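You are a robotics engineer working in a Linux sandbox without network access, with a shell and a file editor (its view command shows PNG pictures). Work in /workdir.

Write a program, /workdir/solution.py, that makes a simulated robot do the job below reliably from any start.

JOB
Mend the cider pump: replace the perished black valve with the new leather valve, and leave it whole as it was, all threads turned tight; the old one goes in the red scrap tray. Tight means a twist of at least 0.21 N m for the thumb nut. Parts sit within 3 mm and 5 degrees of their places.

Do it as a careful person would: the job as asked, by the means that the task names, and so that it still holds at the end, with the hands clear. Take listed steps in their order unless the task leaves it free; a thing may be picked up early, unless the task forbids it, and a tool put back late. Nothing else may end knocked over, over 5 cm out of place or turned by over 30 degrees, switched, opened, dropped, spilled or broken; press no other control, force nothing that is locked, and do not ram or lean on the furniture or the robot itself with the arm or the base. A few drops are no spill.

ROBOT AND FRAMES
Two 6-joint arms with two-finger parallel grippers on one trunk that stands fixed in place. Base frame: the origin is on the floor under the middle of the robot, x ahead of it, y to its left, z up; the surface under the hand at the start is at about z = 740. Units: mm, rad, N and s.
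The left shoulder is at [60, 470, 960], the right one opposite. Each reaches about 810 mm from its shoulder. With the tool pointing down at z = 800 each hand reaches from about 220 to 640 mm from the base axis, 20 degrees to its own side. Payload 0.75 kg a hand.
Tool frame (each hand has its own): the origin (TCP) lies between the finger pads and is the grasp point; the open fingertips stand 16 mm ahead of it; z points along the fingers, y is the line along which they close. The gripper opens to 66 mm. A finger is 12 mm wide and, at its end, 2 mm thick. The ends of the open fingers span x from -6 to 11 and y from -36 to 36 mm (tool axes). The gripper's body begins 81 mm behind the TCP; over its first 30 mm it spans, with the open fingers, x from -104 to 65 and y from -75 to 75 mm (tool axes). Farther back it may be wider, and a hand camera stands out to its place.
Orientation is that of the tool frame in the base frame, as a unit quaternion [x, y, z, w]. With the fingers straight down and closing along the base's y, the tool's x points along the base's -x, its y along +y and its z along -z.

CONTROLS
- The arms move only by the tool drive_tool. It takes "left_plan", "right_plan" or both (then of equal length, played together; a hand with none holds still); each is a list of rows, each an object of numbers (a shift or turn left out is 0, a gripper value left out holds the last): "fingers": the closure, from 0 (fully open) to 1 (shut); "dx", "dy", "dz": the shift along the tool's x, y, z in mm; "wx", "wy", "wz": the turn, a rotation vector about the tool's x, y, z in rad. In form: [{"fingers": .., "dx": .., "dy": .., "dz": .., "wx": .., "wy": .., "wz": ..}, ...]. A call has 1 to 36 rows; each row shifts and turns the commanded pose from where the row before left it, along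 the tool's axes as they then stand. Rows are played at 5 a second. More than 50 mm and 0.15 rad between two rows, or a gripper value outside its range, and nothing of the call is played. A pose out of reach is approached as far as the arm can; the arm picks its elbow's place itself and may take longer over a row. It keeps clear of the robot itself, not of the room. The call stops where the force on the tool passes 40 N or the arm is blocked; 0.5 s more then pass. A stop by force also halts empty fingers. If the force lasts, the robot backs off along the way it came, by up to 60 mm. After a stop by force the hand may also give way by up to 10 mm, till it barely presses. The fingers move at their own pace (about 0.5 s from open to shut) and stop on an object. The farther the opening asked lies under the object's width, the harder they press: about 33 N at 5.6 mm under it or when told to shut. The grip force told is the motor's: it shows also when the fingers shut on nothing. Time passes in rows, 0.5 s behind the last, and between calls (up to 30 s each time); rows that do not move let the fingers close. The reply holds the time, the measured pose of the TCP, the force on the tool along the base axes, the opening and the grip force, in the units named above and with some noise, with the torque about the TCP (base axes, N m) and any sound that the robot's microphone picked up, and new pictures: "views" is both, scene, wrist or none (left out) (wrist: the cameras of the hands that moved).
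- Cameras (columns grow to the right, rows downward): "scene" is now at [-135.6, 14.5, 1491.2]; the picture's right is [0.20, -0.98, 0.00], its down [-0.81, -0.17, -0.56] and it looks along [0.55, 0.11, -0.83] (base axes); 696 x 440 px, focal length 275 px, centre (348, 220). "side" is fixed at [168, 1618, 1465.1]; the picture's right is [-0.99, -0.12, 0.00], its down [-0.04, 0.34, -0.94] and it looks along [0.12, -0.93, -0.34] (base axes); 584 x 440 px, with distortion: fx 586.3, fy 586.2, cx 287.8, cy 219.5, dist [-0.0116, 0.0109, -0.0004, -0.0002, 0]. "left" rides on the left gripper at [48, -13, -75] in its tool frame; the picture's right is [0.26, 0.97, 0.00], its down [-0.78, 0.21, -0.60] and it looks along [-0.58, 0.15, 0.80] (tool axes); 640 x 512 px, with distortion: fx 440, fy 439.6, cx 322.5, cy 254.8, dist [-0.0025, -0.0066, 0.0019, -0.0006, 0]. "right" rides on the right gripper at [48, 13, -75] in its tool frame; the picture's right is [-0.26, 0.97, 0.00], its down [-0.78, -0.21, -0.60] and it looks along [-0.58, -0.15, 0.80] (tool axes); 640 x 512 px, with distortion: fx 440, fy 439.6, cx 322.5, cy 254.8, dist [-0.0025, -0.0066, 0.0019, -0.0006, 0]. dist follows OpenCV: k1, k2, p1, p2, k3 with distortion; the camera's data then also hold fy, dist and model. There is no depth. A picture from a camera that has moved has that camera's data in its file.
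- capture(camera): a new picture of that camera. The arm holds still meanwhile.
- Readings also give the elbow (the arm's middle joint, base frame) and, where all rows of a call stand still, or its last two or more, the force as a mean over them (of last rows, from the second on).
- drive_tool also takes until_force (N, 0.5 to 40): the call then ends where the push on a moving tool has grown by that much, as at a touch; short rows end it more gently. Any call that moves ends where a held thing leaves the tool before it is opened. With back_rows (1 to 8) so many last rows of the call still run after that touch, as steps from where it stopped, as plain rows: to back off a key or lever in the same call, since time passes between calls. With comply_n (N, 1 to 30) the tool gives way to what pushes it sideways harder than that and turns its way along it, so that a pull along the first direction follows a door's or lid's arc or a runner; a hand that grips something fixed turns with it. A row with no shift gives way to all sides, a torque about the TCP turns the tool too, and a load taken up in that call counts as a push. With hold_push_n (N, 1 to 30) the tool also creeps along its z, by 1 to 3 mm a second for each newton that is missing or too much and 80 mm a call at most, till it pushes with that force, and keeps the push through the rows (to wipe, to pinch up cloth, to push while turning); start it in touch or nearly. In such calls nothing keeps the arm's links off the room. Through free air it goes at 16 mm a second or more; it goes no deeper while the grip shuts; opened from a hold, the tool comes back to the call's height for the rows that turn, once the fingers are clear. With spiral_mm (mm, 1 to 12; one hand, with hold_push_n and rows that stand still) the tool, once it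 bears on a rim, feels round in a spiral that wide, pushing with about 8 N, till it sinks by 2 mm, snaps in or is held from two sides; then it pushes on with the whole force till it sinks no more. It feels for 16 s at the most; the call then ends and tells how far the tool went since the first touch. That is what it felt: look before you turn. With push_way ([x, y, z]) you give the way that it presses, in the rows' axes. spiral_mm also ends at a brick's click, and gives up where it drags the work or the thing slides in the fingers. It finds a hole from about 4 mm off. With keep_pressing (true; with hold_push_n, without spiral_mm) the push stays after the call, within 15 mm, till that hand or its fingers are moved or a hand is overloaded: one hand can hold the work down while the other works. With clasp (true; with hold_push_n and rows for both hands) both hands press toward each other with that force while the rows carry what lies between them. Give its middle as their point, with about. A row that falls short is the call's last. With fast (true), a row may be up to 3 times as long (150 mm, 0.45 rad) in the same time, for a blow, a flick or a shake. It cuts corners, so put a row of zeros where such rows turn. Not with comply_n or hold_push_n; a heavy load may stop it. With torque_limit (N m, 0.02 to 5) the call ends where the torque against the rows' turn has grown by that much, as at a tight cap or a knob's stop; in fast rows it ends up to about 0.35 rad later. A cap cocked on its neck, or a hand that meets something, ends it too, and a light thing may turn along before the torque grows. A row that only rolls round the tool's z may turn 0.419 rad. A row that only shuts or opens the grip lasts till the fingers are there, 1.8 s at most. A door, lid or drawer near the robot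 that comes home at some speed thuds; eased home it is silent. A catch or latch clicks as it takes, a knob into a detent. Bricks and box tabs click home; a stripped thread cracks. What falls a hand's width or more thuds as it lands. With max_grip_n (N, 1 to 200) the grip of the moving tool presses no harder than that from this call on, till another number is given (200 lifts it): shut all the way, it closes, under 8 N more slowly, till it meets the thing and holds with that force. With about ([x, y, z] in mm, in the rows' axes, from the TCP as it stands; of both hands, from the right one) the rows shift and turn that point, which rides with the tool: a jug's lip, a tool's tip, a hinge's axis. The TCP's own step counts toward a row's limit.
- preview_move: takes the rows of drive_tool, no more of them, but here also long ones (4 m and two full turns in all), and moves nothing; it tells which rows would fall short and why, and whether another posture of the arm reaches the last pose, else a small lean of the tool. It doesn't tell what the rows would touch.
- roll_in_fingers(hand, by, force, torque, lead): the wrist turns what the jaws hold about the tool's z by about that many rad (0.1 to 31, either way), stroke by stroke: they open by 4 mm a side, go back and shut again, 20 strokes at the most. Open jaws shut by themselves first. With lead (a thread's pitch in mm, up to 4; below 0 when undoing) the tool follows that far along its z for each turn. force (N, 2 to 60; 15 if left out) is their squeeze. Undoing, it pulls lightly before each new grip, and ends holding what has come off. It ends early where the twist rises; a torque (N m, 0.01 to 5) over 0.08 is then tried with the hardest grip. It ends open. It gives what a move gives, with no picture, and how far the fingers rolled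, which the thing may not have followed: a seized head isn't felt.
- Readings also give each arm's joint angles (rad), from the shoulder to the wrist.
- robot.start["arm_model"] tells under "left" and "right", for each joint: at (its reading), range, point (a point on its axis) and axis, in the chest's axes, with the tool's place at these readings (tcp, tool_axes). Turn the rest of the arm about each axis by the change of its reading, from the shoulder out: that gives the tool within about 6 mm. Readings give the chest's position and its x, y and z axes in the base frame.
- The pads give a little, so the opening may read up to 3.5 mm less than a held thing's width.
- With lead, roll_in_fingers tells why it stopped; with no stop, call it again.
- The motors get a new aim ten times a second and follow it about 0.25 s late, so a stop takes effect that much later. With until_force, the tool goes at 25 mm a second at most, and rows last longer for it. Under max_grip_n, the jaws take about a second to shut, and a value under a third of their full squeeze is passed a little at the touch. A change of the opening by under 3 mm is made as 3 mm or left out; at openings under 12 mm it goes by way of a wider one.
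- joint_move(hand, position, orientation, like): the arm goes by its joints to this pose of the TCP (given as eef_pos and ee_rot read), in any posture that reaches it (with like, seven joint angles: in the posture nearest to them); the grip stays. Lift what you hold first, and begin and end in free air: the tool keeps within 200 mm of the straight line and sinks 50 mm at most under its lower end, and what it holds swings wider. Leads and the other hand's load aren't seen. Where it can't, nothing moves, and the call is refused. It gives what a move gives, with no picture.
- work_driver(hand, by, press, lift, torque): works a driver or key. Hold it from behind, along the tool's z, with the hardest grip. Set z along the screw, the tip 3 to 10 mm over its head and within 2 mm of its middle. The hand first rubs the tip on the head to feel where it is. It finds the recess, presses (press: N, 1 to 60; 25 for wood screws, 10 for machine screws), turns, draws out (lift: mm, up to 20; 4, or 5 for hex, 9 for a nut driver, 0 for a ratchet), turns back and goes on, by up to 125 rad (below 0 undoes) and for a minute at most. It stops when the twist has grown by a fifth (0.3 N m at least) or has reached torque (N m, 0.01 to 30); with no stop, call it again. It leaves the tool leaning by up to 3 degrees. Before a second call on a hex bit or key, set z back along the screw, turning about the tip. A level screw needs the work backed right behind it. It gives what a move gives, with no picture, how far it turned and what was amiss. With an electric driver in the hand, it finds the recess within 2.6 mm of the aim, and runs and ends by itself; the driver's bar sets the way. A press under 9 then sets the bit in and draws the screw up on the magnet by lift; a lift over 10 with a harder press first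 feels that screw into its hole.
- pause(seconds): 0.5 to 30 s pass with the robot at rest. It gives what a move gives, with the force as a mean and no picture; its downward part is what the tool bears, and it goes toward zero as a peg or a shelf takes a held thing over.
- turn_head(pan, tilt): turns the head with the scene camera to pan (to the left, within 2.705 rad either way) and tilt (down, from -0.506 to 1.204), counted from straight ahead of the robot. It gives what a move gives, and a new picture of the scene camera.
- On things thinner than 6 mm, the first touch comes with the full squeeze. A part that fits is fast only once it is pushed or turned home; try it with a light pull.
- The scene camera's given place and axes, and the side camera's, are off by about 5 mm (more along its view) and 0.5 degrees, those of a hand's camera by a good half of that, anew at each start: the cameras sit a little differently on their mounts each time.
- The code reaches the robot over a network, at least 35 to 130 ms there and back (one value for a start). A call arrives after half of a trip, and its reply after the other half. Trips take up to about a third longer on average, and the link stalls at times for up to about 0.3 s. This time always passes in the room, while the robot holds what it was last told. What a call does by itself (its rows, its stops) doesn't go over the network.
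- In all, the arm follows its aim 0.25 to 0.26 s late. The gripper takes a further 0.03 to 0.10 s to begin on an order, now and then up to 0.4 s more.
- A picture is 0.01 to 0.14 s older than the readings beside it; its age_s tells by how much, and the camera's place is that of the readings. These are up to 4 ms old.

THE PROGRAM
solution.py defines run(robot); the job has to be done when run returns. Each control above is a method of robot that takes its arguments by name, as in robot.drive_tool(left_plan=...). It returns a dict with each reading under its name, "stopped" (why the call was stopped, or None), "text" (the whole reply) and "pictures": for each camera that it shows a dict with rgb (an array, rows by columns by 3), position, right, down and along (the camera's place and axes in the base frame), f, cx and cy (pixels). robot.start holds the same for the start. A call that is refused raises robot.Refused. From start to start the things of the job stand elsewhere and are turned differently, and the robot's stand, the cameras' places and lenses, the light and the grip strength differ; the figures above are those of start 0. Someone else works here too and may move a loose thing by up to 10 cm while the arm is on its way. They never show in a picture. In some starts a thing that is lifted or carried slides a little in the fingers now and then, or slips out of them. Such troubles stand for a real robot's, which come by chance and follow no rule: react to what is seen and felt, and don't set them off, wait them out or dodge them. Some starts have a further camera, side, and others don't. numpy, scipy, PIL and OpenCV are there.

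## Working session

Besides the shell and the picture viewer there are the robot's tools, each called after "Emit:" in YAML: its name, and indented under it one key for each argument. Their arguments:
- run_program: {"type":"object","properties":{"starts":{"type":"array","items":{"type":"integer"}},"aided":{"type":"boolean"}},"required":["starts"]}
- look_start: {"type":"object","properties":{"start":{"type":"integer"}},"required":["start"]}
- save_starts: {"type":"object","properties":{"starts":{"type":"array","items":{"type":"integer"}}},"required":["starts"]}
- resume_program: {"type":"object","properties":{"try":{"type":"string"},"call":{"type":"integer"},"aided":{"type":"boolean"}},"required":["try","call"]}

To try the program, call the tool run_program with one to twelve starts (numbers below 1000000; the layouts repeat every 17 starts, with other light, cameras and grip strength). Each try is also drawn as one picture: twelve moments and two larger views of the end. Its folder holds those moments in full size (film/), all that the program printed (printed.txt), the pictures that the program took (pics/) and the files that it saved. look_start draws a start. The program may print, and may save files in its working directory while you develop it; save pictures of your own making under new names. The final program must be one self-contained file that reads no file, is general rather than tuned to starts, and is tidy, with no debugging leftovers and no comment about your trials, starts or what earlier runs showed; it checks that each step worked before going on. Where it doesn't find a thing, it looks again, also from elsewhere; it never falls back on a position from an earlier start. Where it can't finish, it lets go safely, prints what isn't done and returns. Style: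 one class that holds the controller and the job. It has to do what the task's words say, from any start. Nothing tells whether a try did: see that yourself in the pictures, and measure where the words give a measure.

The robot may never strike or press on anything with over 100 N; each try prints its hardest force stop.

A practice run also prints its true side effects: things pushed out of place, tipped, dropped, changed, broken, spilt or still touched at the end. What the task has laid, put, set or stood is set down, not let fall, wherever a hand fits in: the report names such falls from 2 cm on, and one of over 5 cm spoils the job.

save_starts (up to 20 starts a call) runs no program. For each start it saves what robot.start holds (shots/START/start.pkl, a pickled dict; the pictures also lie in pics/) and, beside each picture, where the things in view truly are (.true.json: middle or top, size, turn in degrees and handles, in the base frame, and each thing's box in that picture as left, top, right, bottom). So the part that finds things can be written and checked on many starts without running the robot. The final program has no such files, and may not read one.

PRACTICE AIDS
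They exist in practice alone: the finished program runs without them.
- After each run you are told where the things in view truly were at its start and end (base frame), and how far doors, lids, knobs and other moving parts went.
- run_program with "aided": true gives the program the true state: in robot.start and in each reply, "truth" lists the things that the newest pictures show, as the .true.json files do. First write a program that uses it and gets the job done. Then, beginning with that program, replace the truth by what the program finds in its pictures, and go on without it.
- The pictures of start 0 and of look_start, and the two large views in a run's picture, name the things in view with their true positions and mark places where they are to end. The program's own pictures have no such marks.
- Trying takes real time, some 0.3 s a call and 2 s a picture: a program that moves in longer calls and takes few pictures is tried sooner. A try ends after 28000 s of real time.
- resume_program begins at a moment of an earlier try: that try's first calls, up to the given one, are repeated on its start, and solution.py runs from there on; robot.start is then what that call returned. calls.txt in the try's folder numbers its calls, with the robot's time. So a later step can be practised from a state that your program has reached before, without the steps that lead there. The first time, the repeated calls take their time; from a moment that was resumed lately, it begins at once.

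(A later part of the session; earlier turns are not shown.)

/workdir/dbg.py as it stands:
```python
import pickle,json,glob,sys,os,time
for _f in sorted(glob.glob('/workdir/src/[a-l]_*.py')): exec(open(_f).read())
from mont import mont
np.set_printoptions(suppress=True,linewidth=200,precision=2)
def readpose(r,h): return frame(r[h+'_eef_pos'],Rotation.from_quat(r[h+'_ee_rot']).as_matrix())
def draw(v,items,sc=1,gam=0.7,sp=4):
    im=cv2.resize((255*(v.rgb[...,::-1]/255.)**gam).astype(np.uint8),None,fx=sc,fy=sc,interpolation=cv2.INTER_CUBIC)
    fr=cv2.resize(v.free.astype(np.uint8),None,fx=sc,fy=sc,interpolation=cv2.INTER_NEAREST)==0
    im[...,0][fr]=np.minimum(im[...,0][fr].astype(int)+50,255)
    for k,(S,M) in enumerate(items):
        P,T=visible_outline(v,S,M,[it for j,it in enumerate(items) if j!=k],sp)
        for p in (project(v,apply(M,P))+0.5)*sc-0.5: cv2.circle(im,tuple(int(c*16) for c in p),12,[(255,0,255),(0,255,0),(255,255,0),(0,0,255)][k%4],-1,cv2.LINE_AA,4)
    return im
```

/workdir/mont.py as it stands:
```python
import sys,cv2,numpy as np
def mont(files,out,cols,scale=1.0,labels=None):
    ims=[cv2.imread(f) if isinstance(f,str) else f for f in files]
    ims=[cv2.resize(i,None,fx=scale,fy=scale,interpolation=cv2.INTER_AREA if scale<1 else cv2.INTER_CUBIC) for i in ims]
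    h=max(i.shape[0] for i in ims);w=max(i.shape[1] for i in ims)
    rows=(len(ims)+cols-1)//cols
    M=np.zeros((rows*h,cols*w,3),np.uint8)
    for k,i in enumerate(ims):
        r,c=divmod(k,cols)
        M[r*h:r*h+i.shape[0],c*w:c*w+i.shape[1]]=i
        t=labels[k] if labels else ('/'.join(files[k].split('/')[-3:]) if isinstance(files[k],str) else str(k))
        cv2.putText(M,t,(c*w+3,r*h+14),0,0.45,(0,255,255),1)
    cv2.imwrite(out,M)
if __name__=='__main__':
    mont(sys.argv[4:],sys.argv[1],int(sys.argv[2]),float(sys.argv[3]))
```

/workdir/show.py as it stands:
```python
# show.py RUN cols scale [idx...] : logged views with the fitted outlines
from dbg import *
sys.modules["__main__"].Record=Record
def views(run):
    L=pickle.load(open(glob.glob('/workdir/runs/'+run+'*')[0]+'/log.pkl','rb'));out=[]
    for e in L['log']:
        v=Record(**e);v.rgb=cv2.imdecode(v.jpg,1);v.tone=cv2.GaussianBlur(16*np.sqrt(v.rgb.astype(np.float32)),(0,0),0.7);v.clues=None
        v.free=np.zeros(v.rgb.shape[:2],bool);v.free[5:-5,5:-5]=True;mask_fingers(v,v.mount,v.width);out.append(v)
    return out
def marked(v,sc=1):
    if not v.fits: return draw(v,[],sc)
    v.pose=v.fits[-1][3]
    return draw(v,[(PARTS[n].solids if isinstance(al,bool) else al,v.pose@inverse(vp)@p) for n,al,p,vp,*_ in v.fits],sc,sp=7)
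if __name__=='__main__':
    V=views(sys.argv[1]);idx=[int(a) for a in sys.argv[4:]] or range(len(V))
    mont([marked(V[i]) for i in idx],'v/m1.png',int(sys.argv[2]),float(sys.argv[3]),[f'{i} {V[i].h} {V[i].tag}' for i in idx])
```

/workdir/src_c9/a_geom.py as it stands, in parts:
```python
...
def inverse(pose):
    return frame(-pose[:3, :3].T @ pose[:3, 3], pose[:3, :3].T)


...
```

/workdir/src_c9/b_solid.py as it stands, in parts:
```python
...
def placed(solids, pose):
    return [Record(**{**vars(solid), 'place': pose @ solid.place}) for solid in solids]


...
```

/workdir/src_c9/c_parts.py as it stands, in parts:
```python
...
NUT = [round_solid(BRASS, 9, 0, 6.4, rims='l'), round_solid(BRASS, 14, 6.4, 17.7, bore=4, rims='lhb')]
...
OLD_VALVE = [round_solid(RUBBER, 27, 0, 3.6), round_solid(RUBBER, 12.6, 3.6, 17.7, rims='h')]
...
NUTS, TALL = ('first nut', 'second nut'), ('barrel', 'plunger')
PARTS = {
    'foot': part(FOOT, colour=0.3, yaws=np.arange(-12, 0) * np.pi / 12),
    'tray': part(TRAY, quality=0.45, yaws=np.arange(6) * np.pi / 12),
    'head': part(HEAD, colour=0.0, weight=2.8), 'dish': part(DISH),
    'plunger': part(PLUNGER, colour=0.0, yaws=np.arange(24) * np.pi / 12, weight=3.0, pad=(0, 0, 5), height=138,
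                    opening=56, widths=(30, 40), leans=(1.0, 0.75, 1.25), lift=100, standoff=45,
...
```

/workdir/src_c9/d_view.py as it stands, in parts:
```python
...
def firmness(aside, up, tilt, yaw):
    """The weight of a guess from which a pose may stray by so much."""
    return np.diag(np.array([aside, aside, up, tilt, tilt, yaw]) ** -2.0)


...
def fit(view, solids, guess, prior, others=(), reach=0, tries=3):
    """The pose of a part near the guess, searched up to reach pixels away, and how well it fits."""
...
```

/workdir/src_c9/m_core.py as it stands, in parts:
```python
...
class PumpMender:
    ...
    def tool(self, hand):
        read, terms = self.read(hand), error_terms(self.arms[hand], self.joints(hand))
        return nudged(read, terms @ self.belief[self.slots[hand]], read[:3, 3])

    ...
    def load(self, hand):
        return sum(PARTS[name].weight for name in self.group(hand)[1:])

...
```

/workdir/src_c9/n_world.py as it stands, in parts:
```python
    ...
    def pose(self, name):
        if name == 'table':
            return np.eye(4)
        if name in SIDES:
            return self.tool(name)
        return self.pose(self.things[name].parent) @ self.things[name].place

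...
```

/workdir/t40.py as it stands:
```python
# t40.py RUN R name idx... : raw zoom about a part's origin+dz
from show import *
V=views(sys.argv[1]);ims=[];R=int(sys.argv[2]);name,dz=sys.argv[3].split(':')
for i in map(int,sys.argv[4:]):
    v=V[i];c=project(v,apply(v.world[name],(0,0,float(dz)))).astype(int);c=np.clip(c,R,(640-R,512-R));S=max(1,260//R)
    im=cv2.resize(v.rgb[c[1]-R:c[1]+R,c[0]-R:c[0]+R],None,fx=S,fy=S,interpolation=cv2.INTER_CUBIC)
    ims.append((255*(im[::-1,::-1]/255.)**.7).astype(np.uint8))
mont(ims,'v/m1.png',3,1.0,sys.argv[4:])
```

```bash
cd /workdir && cat > t44.py <<'E'
from show import *
def shape(v,names):
    back=inverse(v.world['foot']);return [s for m in names for s in placed(PARTS[m].solids,back@v.world[m])]
for run in sorted(glob.glob('runs/041*')):
    L=pickle.load(open(run+'/log.pkl','rb'));M={k:v[0] for k,v in L['marks'].items()};V=views(run[5:]);out=[]
    if 7 not in M: continue
    for i,v in enumerate(V):
        n=int(v.tag[1:])
        if not(M[5]<n<M[7]) or v.parents['old valve']!='foot' or v.parents['guard']=='foot' or not v.fits or v.fits[0][0]!='foot' or not v.fits[0][4]: continue
        v.pose=v.world['foot']@inverse(v.fits[0][2])@v.fits[0][3]
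        oth=[(PARTS[k].solids,P) for k,P in v.world.items() if k not in('old valve','dish')]
        f=fit(v,OLD_VALVE,v.world['old valve'],firmness(3,1,.005,.001),oth,30)
        out.append('%d q%.2f c%.2f n%d %s'%(i,f.quality,f.colour,f.count,(f.pose[:3,3]-v.world['old valve'][:3,3]).round(1)))
    print(run[9:],out)
E
OMP_NUM_THREADS=1 python3 t44.py
cat > t45.py <<'E'
from show import *
def shape(v,names):
    back=inverse(v.world['foot']);return [s for m in names for s in placed(PARTS[m].solids,back@v.world[m])]
for run in sys.argv[1:]:
    L=pickle.load(open('runs/'+run+'/log.pkl','rb'));M={k:v[0] for k,v in L['marks'].items()};V=views(run)
    for i,v in enumerate(V):
        n=int(v.tag[1:]);st=max(k for k in M if M[k]<=n)
        if st not in(1,2,13,14) or not v.fits or v.fits[0][0]!='foot': continue
        name=NUTS[st in(2,14)]
        if v.parents[name]!='foot' or np.linalg.norm(v.tool[:3,3]-v.world[name][:3,3])>80: continue
        v.pose=v.fits[0][3];out=[]
        nut=fit(v,NUT,v.world[name],firmness(8,8,.02,.001),[(PARTS[k].solids,P) for k,P in v.world.items() if k not in(name,'dish')],45)
        for names in(['foot','barrel','head'],['foot','barrel','head']+[k for k in NUTS if v.parents[k]=='foot']):
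            oth=[(PARTS[k].solids,P) for k,P in v.world.items() if k not in names+['dish']]
            f=fit(v,shape(v,names),v.world['foot'],firmness(25,25,.1,.1),oth,21)
            out.append('q%.2f c%.2f n%d %s'%(f.quality,f.colour,f.count,((f.pose@inverse(v.world['foot'])@v.world[name])[:3,3]-nut.pose[:3,3]).round(1)))
        T=min([o for o in v.truth if o['name']=='thumb nut'],key=lambda o:np.linalg.norm(o['centre']-v.world[name][:3,3]))
        print(run[9:],i,'nut q%.2f c%.2f dz%.0f'%(nut.quality,nut.colour,v.world[name][2,3]+9-T['centre'][2]),*out)
E
OMP_NUM_THREADS=1 python3 t45.py 041_start22 041_start30 041_start33
```

```text
start20 ['40 q0.98 c0.77 n106 [-1.8 -0.2  0.9]', '41 q0.91 c0.86 n118 [-1.6 -0.1  0.6]']
start22 ['45 q0.89 c0.87 n106 [-1.3 -0.4  0.7]', '46 q0.83 c0.96 n118 [-1.5 -0.4  0.6]']
start24 ['39 q0.98 c0.47 n103 [ 1.2 -2.4  0.7]', '40 q0.96 c0.49 n118 [ 1.1 -2.3  0.5]']
start25 ['44 q0.94 c0.69 n104 [-1.4 -0.3  0.8]', '45 q0.91 c0.91 n117 [-1.5 -0.3  0.6]']
start26 ['41 q0.95 c0.57 n97 [-2.5 -0.8  0.7]', '42 q0.91 c0.63 n109 [-2.4 -0.8  0.5]']
start30 ['41 q0.77 c1.00 n164 [0.4 1.2 2.3]', '42 q0.80 c1.00 n170 [0.6 1.2 2.2]']
start33 ['41 q0.91 c0.76 n104 [ 0.5 -1.1  1. ]', '42 q0.88 c0.87 n112 [ 0.7 -1.6  0.9]']
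22 8 nut q0.88 c0.77 dz0 q0.69 c0.55 n486 [ 0.6 -0.9 -0.2] q0.71 c0.58 n592 [-0.1 -0.4 -0.3]
22 9 nut q0.89 c0.65 dz0 q0.72 c0.44 n521 [ 0.1 -0.6 -0.3] q0.74 c0.49 n609 [-0.  -0.6 -0.8]
22 10 nut q0.93 c0.75 dz-0 q0.68 c0.46 n519 [ 0.3 -0.6  0.6] q0.72 c0.53 n625 [ 0.1 -0.4  0.5]
22 11 nut q0.94 c0.71 dz0 q0.67 c0.46 n513 [0.1 0.  0.9] q0.70 c0.55 n615 [-0.1  0.1  0.8]
22 12 nut q0.94 c0.76 dz0 q0.68 c0.48 n507 [-0.1  0.   1.4] q0.74 c0.55 n606 [-0.6  0.2  1.5]
22 13 nut q0.92 c0.75 dz1 q0.70 c0.46 n503 [-0.5  0.   1.3] q0.73 c0.55 n600 [-0.3  0.   1. ]
22 17 nut q0.38 c0.61 dz0 q0.17 c0.10 n171 [-0.6  7.8 10.6] q0.19 c0.17 n234 [ 1.1 10.8  3.4]
22 20 nut q0.87 c0.78 dz0 q0.64 c0.55 n120 [ 0.6 -0.4 -1.9] q0.67 c0.70 n207 [ 0.7 -0.7 -1.6]
22 21 nut q0.86 c0.80 dz0 q0.67 c0.42 n117 [0.7 0.4 1.1] q0.70 c0.68 n196 [ 0.7 -0.5 -1.1]
22 22 nut q0.94 c0.78 dz0 q0.61 c0.65 n363 [ 0.9  0.9 -1.6] q0.70 c0.66 n440 [-0.1  0.2  0.2]
22 23 nut q0.90 c0.81 dz-0 q0.67 c0.68 n338 [ 0.6  0.6 -0.6] q0.72 c0.71 n442 [ 0.6  0.6 -0.7]
22 24 nut q0.91 c0.79 dz0 q0.70 c0.71 n336 [ 0.4  0.4 -0.4] q0.73 c0.73 n436 [ 0.6  0.6 -0.6]
22 25 nut q0.90 c0.77 dz1 q0.62 c0.66 n388 [ 1.2  0.5 -1.9] q0.73 c0.68 n494 [ 0.3 -0.1 -0.3]
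22 26 nut q0.92 c0.81 dz-0 q0.69 c0.72 n337 [0.2 0.9 0.1] q0.73 c0.74 n431 [0.1 0.8 0.2]
22 95 nut q0.84 c0.83 dz1 q0.59 c0.54 n472 [-0.1  0.6  2.5] q0.62 c0.62 n566 [-0.6  0.8  2.6]
22 96 nut q0.92 c0.84 dz1 q0.62 c0.57 n479 [0.1 0.7 1.4] q0.65 c0.62 n594 [-0.3  0.8  1.5]
22 97 nut q0.94 c0.75 dz0 q0.76 c0.50 n529 [0.1 0.6 0.8] q0.80 c0.57 n631 [0.1 0.4 0.7]
22 98 nut q0.92 c0.69 dz0 q0.76 c0.49 n536 [0.1 0.6 0.3] q0.79 c0.52 n647 [0.1 0.4 0.3]
22 99 nut q0.95 c0.70 dz1 q0.76 c0.50 n550 [-0.3  0.6  0.9] q0.79 c0.53 n662 [-0.2  0.4  0.8]
22 100 nut q0.92 c0.71 dz1 q0.76 c0.49 n554 [-0.5  0.5  1.6] q0.78 c0.55 n660 [-0.4  0.6  1.6]
22 101 nut q0.89 c0.59 dz2 q0.67 c0.51 n595 [-0.9  0.4  3.4] q0.68 c0.52 n683 [-0.8  0.4  1.6]
22 102 nut q0.83 c0.87 dz1 q0.63 c0.75 n206 [-0.3  1.6  4.8] q0.62 c0.82 n288 [-0.3  0.2  1.3]
22 103 nut q0.87 c0.82 dz1 q0.60 c0.77 n285 [0.5 1.2 1.8] q0.62 c0.79 n370 [ 1.   0.3 -0.4]
22 104 nut q0.91 c0.78 dz1 q0.57 c0.53 n335 [0.4 1.3 0.8] q0.64 c0.60 n436 [0.3 0.7 0.8]
22 105 nut q0.92 c0.69 dz1 q0.51 c0.47 n189 [0.8 2.  3.8] q0.47 c0.56 n235 [-0.7 -0.2  1.4]
22 106 nut q0.87 c0.88 dz-0 q0.63 c0.23 n167 [-2.2  3.4  2.7] q0.53 c0.41 n196 [0.3 0.9 5.9]
30 8 nut q0.89 c0.81 dz0 q0.72 c0.67 n512 [ 0.2 -0.5 -0.4] q0.74 c0.69 n597 [ 0.1 -0.4 -0.5]
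30 9 nut q0.94 c0.77 dz0 q0.73 c0.66 n532 [ 0.  -0.3  0.6] q0.75 c0.67 n621 [-0.1 -0.1  0.5]
30 10 nut q0.96 c0.81 dz-0 q0.69 c0.65 n506 [-0.2 -0.   1.1] q0.74 c0.69 n617 [-0.4 -0.   1. ]
30 11 nut q0.93 c0.77 dz0 q0.71 c0.63 n507 [-0.  -0.5  1. ] q0.75 c0.67 n613 [-0.3 -0.4  0.9]
30 12 nut q0.95 c0.83 dz0 q0.68 c0.67 n499 [-0.5 -0.2  1.6] q0.71 c0.71 n599 [-0.5 -0.   1.5]
30 13 nut q0.92 c0.82 dz1 q0.69 c0.68 n499 [-0.5 -0.3  1.4] q0.73 c0.72 n604 [-0.4 -0.1  1.1]
30 17 nut q0.89 c0.77 dz0 q0.73 c0.70 n441 [ 0.3 -0.4  2.4] q0.75 c0.67 n524 [ 0.4 -0.6  2.1]
30 18 nut q0.90 c0.78 dz0 q0.69 c0.70 n455 [ 0.3 -0.2  2. ] q0.71 c0.72 n548 [ 0.4 -0.4  1.7]
30 19 nut q0.90 c0.70 dz-0 q0.68 c0.66 n522 [0.4 0.  1.1] q0.72 c0.67 n612 [ 0.4 -0.1  1. ]
30 20 nut q0.93 c0.71 dz0 q0.73 c0.65 n519 [0.7 0.1 1.2] q0.75 c0.67 n603 [0.6 0.  1.1]
30 21 nut q0.92 c0.70 dz0 q0.68 c0.65 n497 [ 0.5 -0.2  1.2] q0.72 c0.66 n598 [ 0.5 -0.2  1.1]
30 22 nut q0.90 c0.72 dz1 q0.75 c0.65 n501 [0.2 0.2 0.3] q0.76 c0.68 n593 [0.2 0.1 0.3]
30 91 nut q0.83 c0.83 dz1 q0.71 c0.68 n450 [0.1 1.  2.6] q0.69 c0.77 n542 [-0.3  0.9  2.6]
30 92 nut q0.83 c0.86 dz1 q0.74 c0.69 n455 [-0.3  0.4  2.9] q0.74 c0.72 n551 [-0.7  0.3  3. ]
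30 93 nut q0.91 c0.78 dz0 q0.72 c0.59 n518 [0.1 0.2 1.2] q0.76 c0.66 n630 [-0.2  0.3  1.1]
30 94 nut q0.96 c0.76 dz1 q0.75 c0.62 n537 [0.5 0.5 0.9] q0.77 c0.69 n647 [0.2 0.4 0.8]
30 95 nut q0.93 c0.78 dz1 q0.75 c0.63 n549 [0.  0.5 1.3] q0.78 c0.66 n649 [-0.1  0.5  1.2]
30 96 nut q0.91 c0.79 dz0 q0.74 c0.64 n543 [0.4 0.8 1.6] q0.77 c0.65 n651 [0.2 0.9 1.5]
30 97 nut q0.91 c0.80 dz2 q0.70 c0.60 n476 [-1.   0.6  3.3] q0.71 c0.69 n572 [-0.9  0.6  2.6]
30 98 nut q0.84 c0.73 dz1 q0.69 c0.68 n482 [-1.6  1.1  2.8] q0.69 c0.71 n575 [ 0.1 -0.1  0.6]
30 99 nut q0.76 c0.79 dz1 q0.68 c0.70 n497 [2.2 0.1 9.3] q0.65 c0.67 n591 [ 2.6 -0.1  9.1]
30 102 nut q0.83 c0.77 dz0 q0.56 c0.85 n172 [0.6 1.2 1.3] q0.58 c0.80 n252 [ 1.2  0.1 -0.7]
30 103 nut q0.92 c0.71 dz0 q0.56 c0.82 n178 [0.7 1.3 0.2] q0.63 c0.77 n267 [ 0.5  0.1 -0.2]
33 8 nut q0.84 c0.69 dz0 q0.77 c0.73 n497 [-0.3  0.4  0. ] q0.77 c0.73 n593 [-0.2  0.4 -0. ]
33 9 nut q0.90 c0.72 dz0 q0.79 c0.68 n535 [0.4 0.  1.6] q0.79 c0.69 n627 [0.4 0.  1.6]
33 10 nut q0.95 c0.81 dz-0 q0.80 c0.63 n527 [-0.4 -0.1  0.9] q0.83 c0.72 n625 [-0.1  0.3  0.6]
33 11 nut q0.96 c0.79 dz0 q0.77 c0.63 n509 [-0.2 -0.4  1. ] q0.83 c0.70 n612 [0.1 0.4 0.9]
33 12 nut q0.98 c0.79 dz0 q0.78 c0.62 n504 [-0.5 -0.3  0.8] q0.82 c0.68 n610 [-0.3  0.2  0.7]
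33 13 nut q0.95 c0.80 dz1 q0.81 c0.64 n499 [0.  0.6 0.7] q0.85 c0.71 n596 [0.1 0.3 0.6]
33 17 nut q0.81 c0.83 dz0 q0.68 c0.70 n436 [0.1 0.2 1.9] q0.67 c0.72 n521 [-0.2 -0.   2. ]
33 18 nut q0.86 c0.79 dz0 q0.71 c0.70 n451 [0.3 0.4 0.7] q0.73 c0.72 n534 [0.  0.2 0.5]
33 19 nut q0.88 c0.72 dz-0 q0.65 c0.67 n510 [-0.4 -0.3  1.4] q0.67 c0.69 n602 [-0.5 -0.4  1.3]
33 20 nut q0.93 c0.73 dz0 q0.72 c0.67 n518 [-0.6 -0.5  1.7] q0.74 c0.71 n613 [-0.6 -0.6  1.6]
33 21 nut q0.93 c0.73 dz0 q0.67 c0.69 n504 [-0.5 -0.7  1.7] q0.70 c0.70 n595 [-0.5 -0.6  1.6]
33 22 nut q0.96 c0.76 dz1 q0.67 c0.65 n493 [-0.3 -0.5  1.6] q0.71 c0.68 n585 [-0.2 -0.5  1.4]
33 94 nut q0.95 c0.89 dz1 q0.81 c0.60 n503 [-0.1  0.7  1.2] q0.81 c0.71 n591 [-0.1  0.5  1.3]
33 95 nut q0.96 c0.89 dz1 q0.78 c0.57 n492 [-0.   0.9  1.1] q0.81 c0.68 n589 [0.  0.8 1.1]
33 96 nut q0.95 c0.68 dz0 q0.76 c0.63 n548 [0.3 0.2 1.4] q0.78 c0.64 n654 [0.5 0.1 1.3]
33 97 nut q0.96 c0.63 dz0 q0.74 c0.61 n554 [0.4 0.7 1.4] q0.77 c0.60 n656 [0.5 0.6 1.4]
33 98 nut q0.96 c0.62 dz1 q0.77 c0.59 n561 [0.5 0.6 1.2] q0.80 c0.59 n662 [0.5 0.4 1.2]
33 99 nut q0.93 c0.63 dz1 q0.79 c0.58 n575 [0.4 0.4 2. ] q0.80 c0.61 n665 [0.7 0.5 1.6]
33 100 nut q0.95 c0.76 dz2 q0.76 c0.70 n545 [-0.2  0.2  2.3] q0.74 c0.73 n649 [0.  0.4 1.1]
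33 101 nut q0.85 c0.73 dz1 q0.63 c0.68 n485 [0.4 1.9 3.6] q0.63 c0.65 n577 [-0.6 -0.4  1.7]
33 102 nut q0.77 c0.83 dz1 q0.64 c0.69 n505 [-0.1 -1.8  9.6] q0.60 c0.70 n590 [-0.2 -2.4  9.3]
33 103 nut q0.93 c0.76 dz-1 q0.64 c0.64 n461 [2.  1.1 0. ] q0.67 c0.68 n556 [-0.   0.2  0.2]
33 104 nut q0.94 c0.75 dz-2 q0.64 c0.65 n465 [ 2.3  1.1 -2. ] q0.65 c0.67 n553 [ 1.2  0.5 -1.9]
33 105 nut q0.92 c0.75 dz-4 q0.64 c0.68 n474 [ 2.3  1.2 -3.5] q0.63 c0.69 n567 [ 2.   0.9 -3.5]
33 106 nut q0.88 c0.74 dz-4 q0.57 c0.68 n551 [ 0.9  1.9 -2. ] q0.59 c0.66 n674 [ 0.4  1.2 -2.5]
```

```bash
cd /workdir && cat > t46.py <<'E'
from dbg import *
sys.modules['__main__'].Record=Record
for run,a,b in (('040_start0',766,783),('041_start20',588,605),('041_start30',538,557),('041_start33',550,570),('041_start25',666,687),('041_start26',552,580)):
    L=pickle.load(open('runs/'+run+'/log.pkl','rb'));C=[c for c in L['calls'] if a<=c['n']<=b and c['held']==['plunger']];z0=C[0]['tool'][2,3]
    print(run,' '.join('%.0f(%.0f)'%(c['tool'][2,3]-z0+68.5,c['F'][2]) for c in C))
E
python3 t46.py; python3 t40.py 041_start30 50 plunger:20 76 77 78 79 80 81
```

```text
040_start0 68(-5) 65(-3) 60(-5) 57(-2) 54(-4) 53(-7) 53(-3) 43(-2) 33(-4) 25(-1) 18(-2) 11(2) 6(3) 0(0) 0(3) 0(3) 0(4)
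041_start20 68(-8) 65(-4) 60(-5) 57(-3) 51(-6) 41(-2) 34(-1) 28(0) 20(-3) 13(-0) 6(0) 5(2) 4(3) 0(-0) 0(-5) 0(-0) 0(2)
041_start30 68(-4) 62(-5) 58(-3) 55(-2) 53(-2) 54(-4) 55(-3) 53(-3) 43(-2) 37(-0) 29(-1) 21(-3) 13(-2) 6(0) 5(2) 4(3) 4(2) 3(2) 2(4)
041_start33 68(-5) 64(-3) 59(-5) 57(-2) 56(0) 49(-4) 45(-0) 39(2) 37(4) 34(3) 26(2) 21(3) 21(7) 20(7) 8(0) 7(7) 1(0) 0(-3) -0(1) -0(5)
041_start25 68(-5) 65(-4) 63(-4) 58(-4) 57(-1) 52(-2) 42(-2) 35(-2) 26(-1) 18(-2) 11(1) 3(-0) 3(0) 0(1) 0(-4) 0(2) 0(2)
041_start26 68(-6) 64(-5) 61(-4) 59(-1) 58(-3) 56(-2) 56(-1) 53(-3) 45(-2) 37(-2) 29(-2) 21(-1) 12(-4) 6(0) 3(1) 3(1) 3(1) 3(5)
```

View /workdir/v/m1.png

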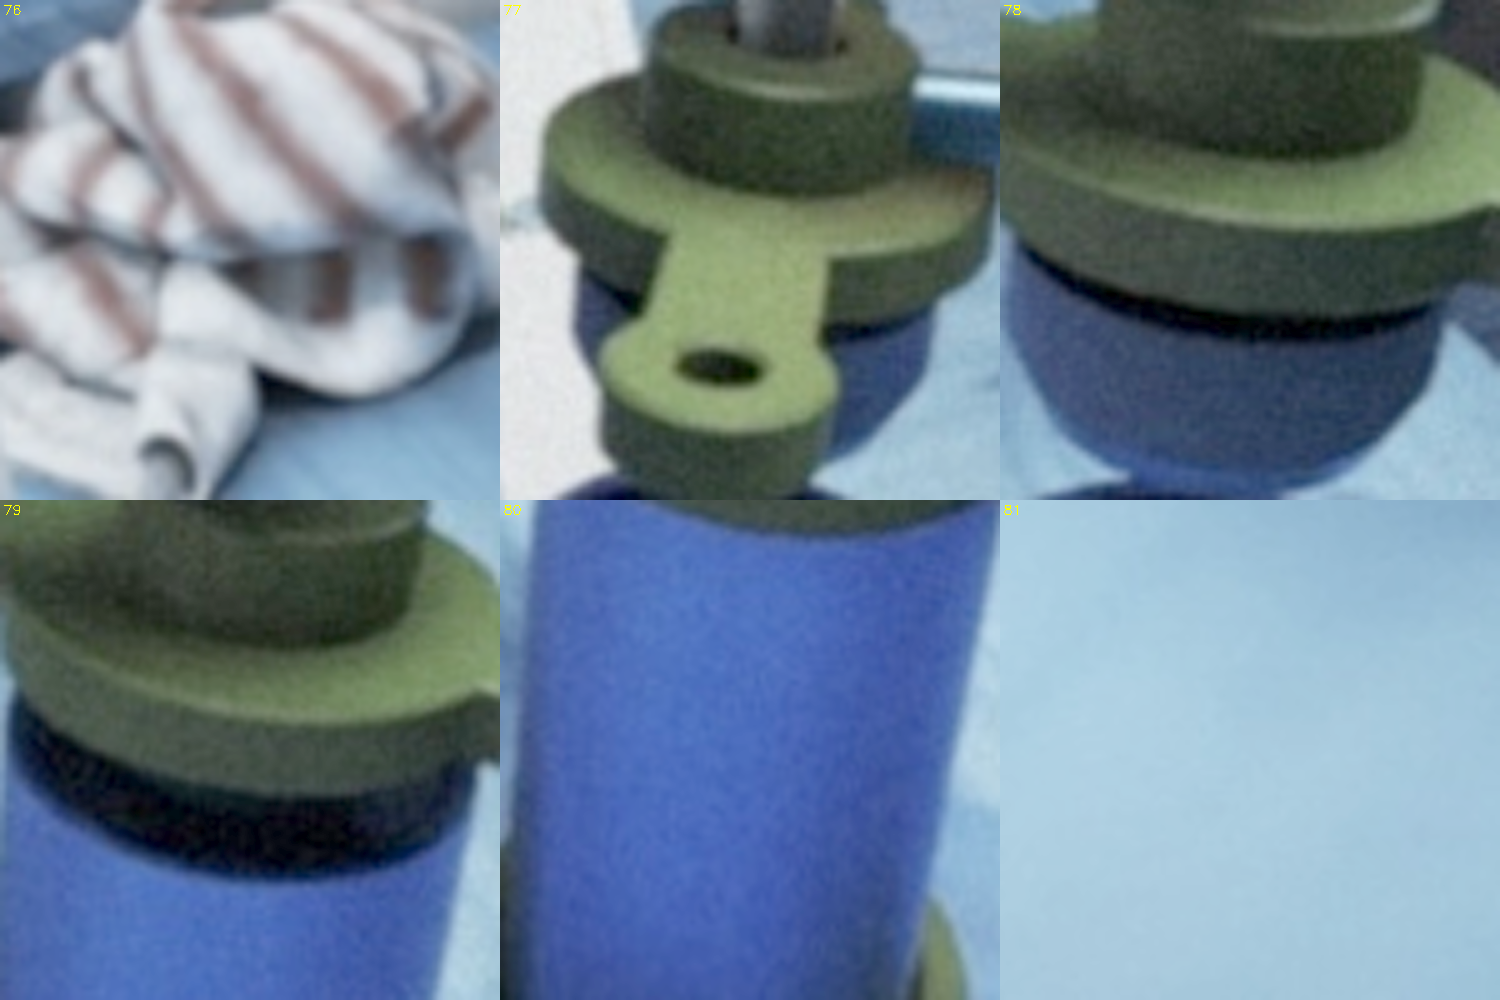

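```bash
cd /workdir; ls src; wc -l src/*; cat src/m_core.py
```

```text
a_geom.py
b_solid.py
c_parts.py
d_view.py
e_arm.py
f_body.py
m_core.py
n_world.py
o_plan.py
p_job.py
z_run.py
   82 src/a_geom.py
  144 src/b_solid.py
   77 src/c_parts.py
  279 src/d_view.py
  166 src/e_arm.py
   80 src/f_body.py
  213 src/m_core.py
  215 src/n_world.py
  176 src/o_plan.py
  386 src/p_job.py
    4 src/z_run.py
 1822 total


# ---------------------------------------------------------------- the controller and the job

SIDES, PARTNER = {'left': 1, 'right': -1}, {'left': 'right', 'right': 'left'}
FULL_WIDTH = 66.0
FOOT_SPREAD = np.array([50, 50, 0.5])
TURNS, QUARTERS = np.arange(-31, 32) * 0.1, np.array([0, 1, -1, 2]) * np.pi / 2
# A detour goes back along the fingers, up, toward the shoulder and aside, and leans the tool outward.
SHORT_DETOURS = [(back, up, inward, 0, 0) for back, up, inward in (
    (0, 0, 0), (50, 0, 0), (0, 50, 0), (0, 15, 60), (70, 60, 0), (0, 75, 70), (0, 140, 0), (0, 130, 130), (0, 230, 40))]
WIDE_DETOURS = SHORT_DETOURS + list(product((0,), (25, 90, 170), (0, 80), (-110, 0, 110), (0, 0.4)))
LOOKOUTS = [(x, y) for x in (300, 470) for y in (-360, -60, 60, 360)]
PARKING = [(x, y) for x in range(285, 450, 32) for y in range(-440, 441, 40)]
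STROKE_LEANS = (0.0, 0.04, 0.08, 0.13, 0.19, 0.26, 0.33, 0.4, 0.5, 0.6)
TIGHT, FIRM = 0.25, 0.34


class PumpMender:
    """Controls both arms and does the job.

    A LookupError names a part that is not as expected and has to be looked for; a RuntimeError ends the job."""

    def __init__(self, robot):
        self.robot, self.now = robot, robot.start
        chest = frame(self.now['chest position'], np.array(self.now['chest axes']).T)
        self.arms = {hand: make_arm(self.now['arm_model'][hand], chest) for hand in SIDES}
        self.motors = {hand: Record(aim=self.joints(hand), pivot=self.read(hand)[:3, 3], lag=LAG_MEAN,
                                    doubt=np.diag(LAG_SPREAD ** 2), fixed_at=self.joints(hand), resting=False)
                       for hand in SIDES}
        size = len(ERROR_SPREAD)
        self.slots = {'left': slice(0, size), 'right': slice(size, 2 * size), 'foot': slice(2 * size, None)}
        self.belief = np.zeros(2 * size + 3)
        self.doubt = np.diag(np.r_[ERROR_SPREAD, ERROR_SPREAD, FOOT_SPREAD] ** 2)
        self.mounts, self.things = {}, {}

    # ------------------------------------------------------------ where the hands are

    def read(self, hand):
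        return frame(self.now[hand + '_eef_pos'], Rotation.from_quat(self.now[hand + '_ee_rot']).as_matrix())

    def joints(self, hand):
        coarse, fine = np.array(self.now[hand + '_joint angles'])[MOVING], solve(self.arms[hand], self.read(hand))
        return fine if fine is not None and np.abs(fine - coarse).max() < 0.03 else coarse

    def width(self, hand):
        return float(self.now[hand + '_width'])

    def tool_at(self, hand, joints):
        """The best guess of the tool's true pose at these joint readings."""
        read = forward(self.arms[hand], joints)[0]
        return nudged(read, error_terms(self.arms[hand], joints) @ self.belief[self.slots[hand]], read[:3, 3])

    def tool(self, hand):
        read, terms = self.read(hand), error_terms(self.arms[hand], self.joints(hand))
        return nudged(read, terms @ self.belief[self.slots[hand]], read[:3, 3])

    def joints_for(self, hand, pose):
        """The joint readings at which the tool truly is at the pose; None if it is out of reach."""
        arm = self.arms[hand]
        joints = solve(arm, pose)
        for _ in range(3):
            if joints is not None:
                offset = error_terms(arm, joints) @ self.belief[self.slots[hand]]
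                joints = solve(arm, nudged(pose, -offset, pose[:3, 3]))
        return joints

    def learn(self, hand, seen, middle):
        """Takes a fit of the pump's foot into the belief about the hand's offsets and the foot's place."""
        foot, tool, joints = self.pose('foot'), self.tool(hand), self.joints(hand)
        drift = np.zeros(len(self.belief))
        travelled = min(1.0, 0.05 + np.linalg.norm(joints - self.motors[hand].fixed_at))
        drift[self.slots[hand]][-6:], drift[self.slots['foot']] = travelled * ERROR_REST ** 2, (0.05, 0.05, 4e-6)
        self.doubt, self.motors[hand].fixed_at = self.doubt + np.diag(drift), joints
        pivot = apply(seen.pose, middle)
        slope = np.zeros((6, len(self.belief)))
        slope[:, self.slots[hand]] = -carried(pivot - tool[:3, 3]) @ error_terms(self.arms[hand], joints)
        slope[:, self.slots['foot']] = carried(pivot - foot[:3, 3])[:, [0, 1, 5]]
        noise = 4 * np.linalg.inv(seen.weight)
        surprise = gap(foot, seen.pose, middle)
        if surprise @ np.linalg.solve(slope @ self.doubt @ slope.T + noise, surprise) > 40:
            self.doubt[self.slots['foot'], self.slots['foot']] += np.diag(FOOT_SPREAD ** 2)
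        gain = self.doubt @ slope.T @ np.linalg.inv(slope @ self.doubt @ slope.T + noise)
        self.belief = self.belief + gain @ surprise
        self.doubt = self.doubt - gain @ slope @ self.doubt
        x, y, yaw = self.belief[self.slots['foot']]
        self.note('foot', 'table', standing(x, y, TABLE, yaw))

    # ------------------------------------------------------------ driving the joints

    def drive(self, hand, rows, **options):
        self.now, motors = self.robot.drive_tool(**{hand + '_plan': rows}, **options), self.motors[hand]
        motors.resting = False
        if self.now['stopped']:
            motors.aim, motors.pivot = self.joints(hand), self.read(hand)[:3, 3]
            forget(motors, 0, 0.0)
        return self.now['stopped']

    def send(self, hand, aims, **options):
        """Leads the motors' aim through the joint angles."""
        motors = self.motors[hand]
        poses = [forward(self.arms[hand], joints)[0] for joints in [motors.aim] + list(aims)]
        rows, motors.aim = rows_through(between(poses, 49.0, 0.148)), aims[-1]
        for first in range(0, len(rows), 36):
            if self.drive(hand, rows[first:first + 36], **options):
                break
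        return self.now['stopped']

    def load(self, hand):
        return sum(PARTS[name].weight for name in self.group(hand)[1:])

    def lag_slopes(self, hand, joints, ways, pull=0.0):
        sag, play = lag_terms(self.arms[hand], joints, self.motors[hand].pivot, self.load(hand) + pull)
        return sag + np.reshape(ways, (-1, 1)) * play

    def aim_for(self, hand, joints, ways, pull=0.0):
        """The aim at which the joints, going in these ways, come to rest at these angles."""
        return joints + self.lag_slopes(hand, joints, ways, pull) @ self.motors[hand].lag

    def note_lag(self, hand, ways, before):
        """Learns the lag from where the joints came to rest after a free move in the given ways."""
        motors, joints = self.motors[hand], self.joints(hand)
        forget(motors, 6, np.exp(-0.03 - np.linalg.norm(joints - before)))
        slopes = self.lag_slopes(hand, joints, ways)
        for joint in np.flatnonzero(ways):
            way, slope = ways[joint], slopes[joint]
            surprise = motors.aim[joint] - joints[joint] - slope @ motors.lag
            if abs(joints[joint] - before[joint]) < 0.0012:
                surprise = way * max(way * surprise + JERK[joint], 0)
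            spread = slope @ motors.doubt @ slope + JERK[joint] ** 2
            gain = motors.doubt @ slope / max(spread, surprise ** 2 / 6)
            motors.lag = motors.lag + gain * surprise
            motors.doubt = motors.doubt - np.outer(gain, slope @ motors.doubt)

    def glide(self, hand, path, pace, free=True, pull=0.0, **options):
        """Leads the joints along the path, taking up their play; only a free move teaches their lag."""
        before = self.joints(hand)
        path = paced(self.arms[hand], [before] + path, pace)
        slack, aims = np.zeros(6), []
        for last, joints in zip([before] + list(path), path):
            slack = np.clip(slack + (joints - last) / 0.002, -1, 1)
            aims.append(self.aim_for(hand, joints, slack, pull))
        stopped = self.send(hand, aims, **options)
        if free and not stopped:
            self.note_lag(hand, np.trunc(slack), before)
        return stopped

    def straight(self, hand, start, goal):
        """The joint path that takes the tool straight to the goal; None if it leaves the arm's reach."""
        path = [self.joints_for(hand, pose) for pose in between([start, goal], 18.0, 0.1)[1:]]
        return None if any(joints is None for joints in path) else path

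    def swing(self, hand, start, goal):
        """The joint path to the goal on which all joints turn evenly."""
        first, last = self.joints_for(hand, start), self.joints_for(hand, goal)
        if first is None or last is None:
            return None
        return list(np.linspace(first, last, int(np.linalg.norm(last - first) / 0.06) + 2)[1:])

    def move(self, hand, goal, pace=12.0):
        path = self.straight(hand, self.tool(hand), goal)
        if path is None:
            raise RuntimeError(f'a pose is out of the reach of the {hand} arm')
        return self.glide(hand, path, pace)

    def edge(self, hand, goal, within, point, pull=None):
        """One small step to the goal with as few joints as will do; with a pull, the hand may meet something."""
        tool, before, scale = self.tool(hand), self.joints(hand), np.repeat(within, (2, 1, 2, 1))
        slopes = carried(tool[:3, :3] @ point) @ forward(self.arms[hand], before)[2]
        step = best_step(slopes / scale[:, None], gap(tool, goal, point) / scale)
        brink = self.aim_for(hand, before, np.sign(step), pull or 0.0)
        if not self.send(hand, [brink + 0.3 * step, brink + step]) and pull is None:
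            self.note_lag(hand, np.sign(step), before)

    def settle(self, hand, goal, within, point=(0, 0, 0), tries=8):
        """Edges the tool to the goal: within is how far the point may lie aside and up, and it may tilt and turn."""
        for _ in range(tries):
            if np.linalg.norm(gap(self.tool(hand), goal, point) / np.repeat(within, (2, 1, 2, 1))) < 1:
                break
            self.edge(hand, goal, within, point)

    def slide(self, hand, goal, point, end, stride=5.0):
        """Edges straight to the height end over the goal, pressing a little where it sticks; gives the height."""
        height, stuck = -gap(self.tool(hand), goal, point)[2], 0
        way = np.sign(end - height)
        while way * (end - height) > 1 and stuck < 3:
            step = min(stride, way * (end - height)) + 2 * (stuck > 0)
            self.edge(hand, backed(goal, up=height + way * step), (1, 2, 0.02, 0.02), point,
                      way * 2.0 * max(stuck - 1, 0))
            height, before = -gap(self.tool(hand), goal, point)[2], height
            stuck = stuck + 1 if way * (height - before) < 1.2 else max(stuck - 1, 0)
        return height

    def relax(self, hand):
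        """Takes all push off the joints, so that they neither press nor creep."""
        self.send(hand, [self.aim_for(hand, self.joints(hand), 0)])

    def swivel(self, hand, point, angle, press=0.0, **options):
        """Turns the tool about the upright through a point of it, pressing down with that force."""
        tool = self.tool(hand)
        path = [self.joints_for(hand, nudged(tool, np.r_[-UP * press * min(0.5, 2 * share), UP * angle * share],
                                             apply(tool, point))) for share in np.arange(1, 9) / 8]
        return self.glide(hand, [joints for joints in path if joints is not None], 14, False, -press, **options)

    def roll(self, hand, angle, before=(), after=(), **options):
        """Rolls the wrist alone, between other rows; anticlockwise, where the tool points down."""
        arm, motors, count = self.arms[hand], self.motors[hand], int(abs(angle) / 0.4) + 1
        motors.aim = motors.aim - (0, 0, 0, 0, 0, angle * arm.axes[5] @ arm.tool[:3, 2])
        return self.drive(hand, [*before, *[{'wz': -angle / count}] * count, *after], **options)

    def jaws(self, hand, width):
        self.drive(hand, [{'fingers': float(np.clip(1 - width / FULL_WIDTH, 0, 1))}])
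        return self.width(hand)
```

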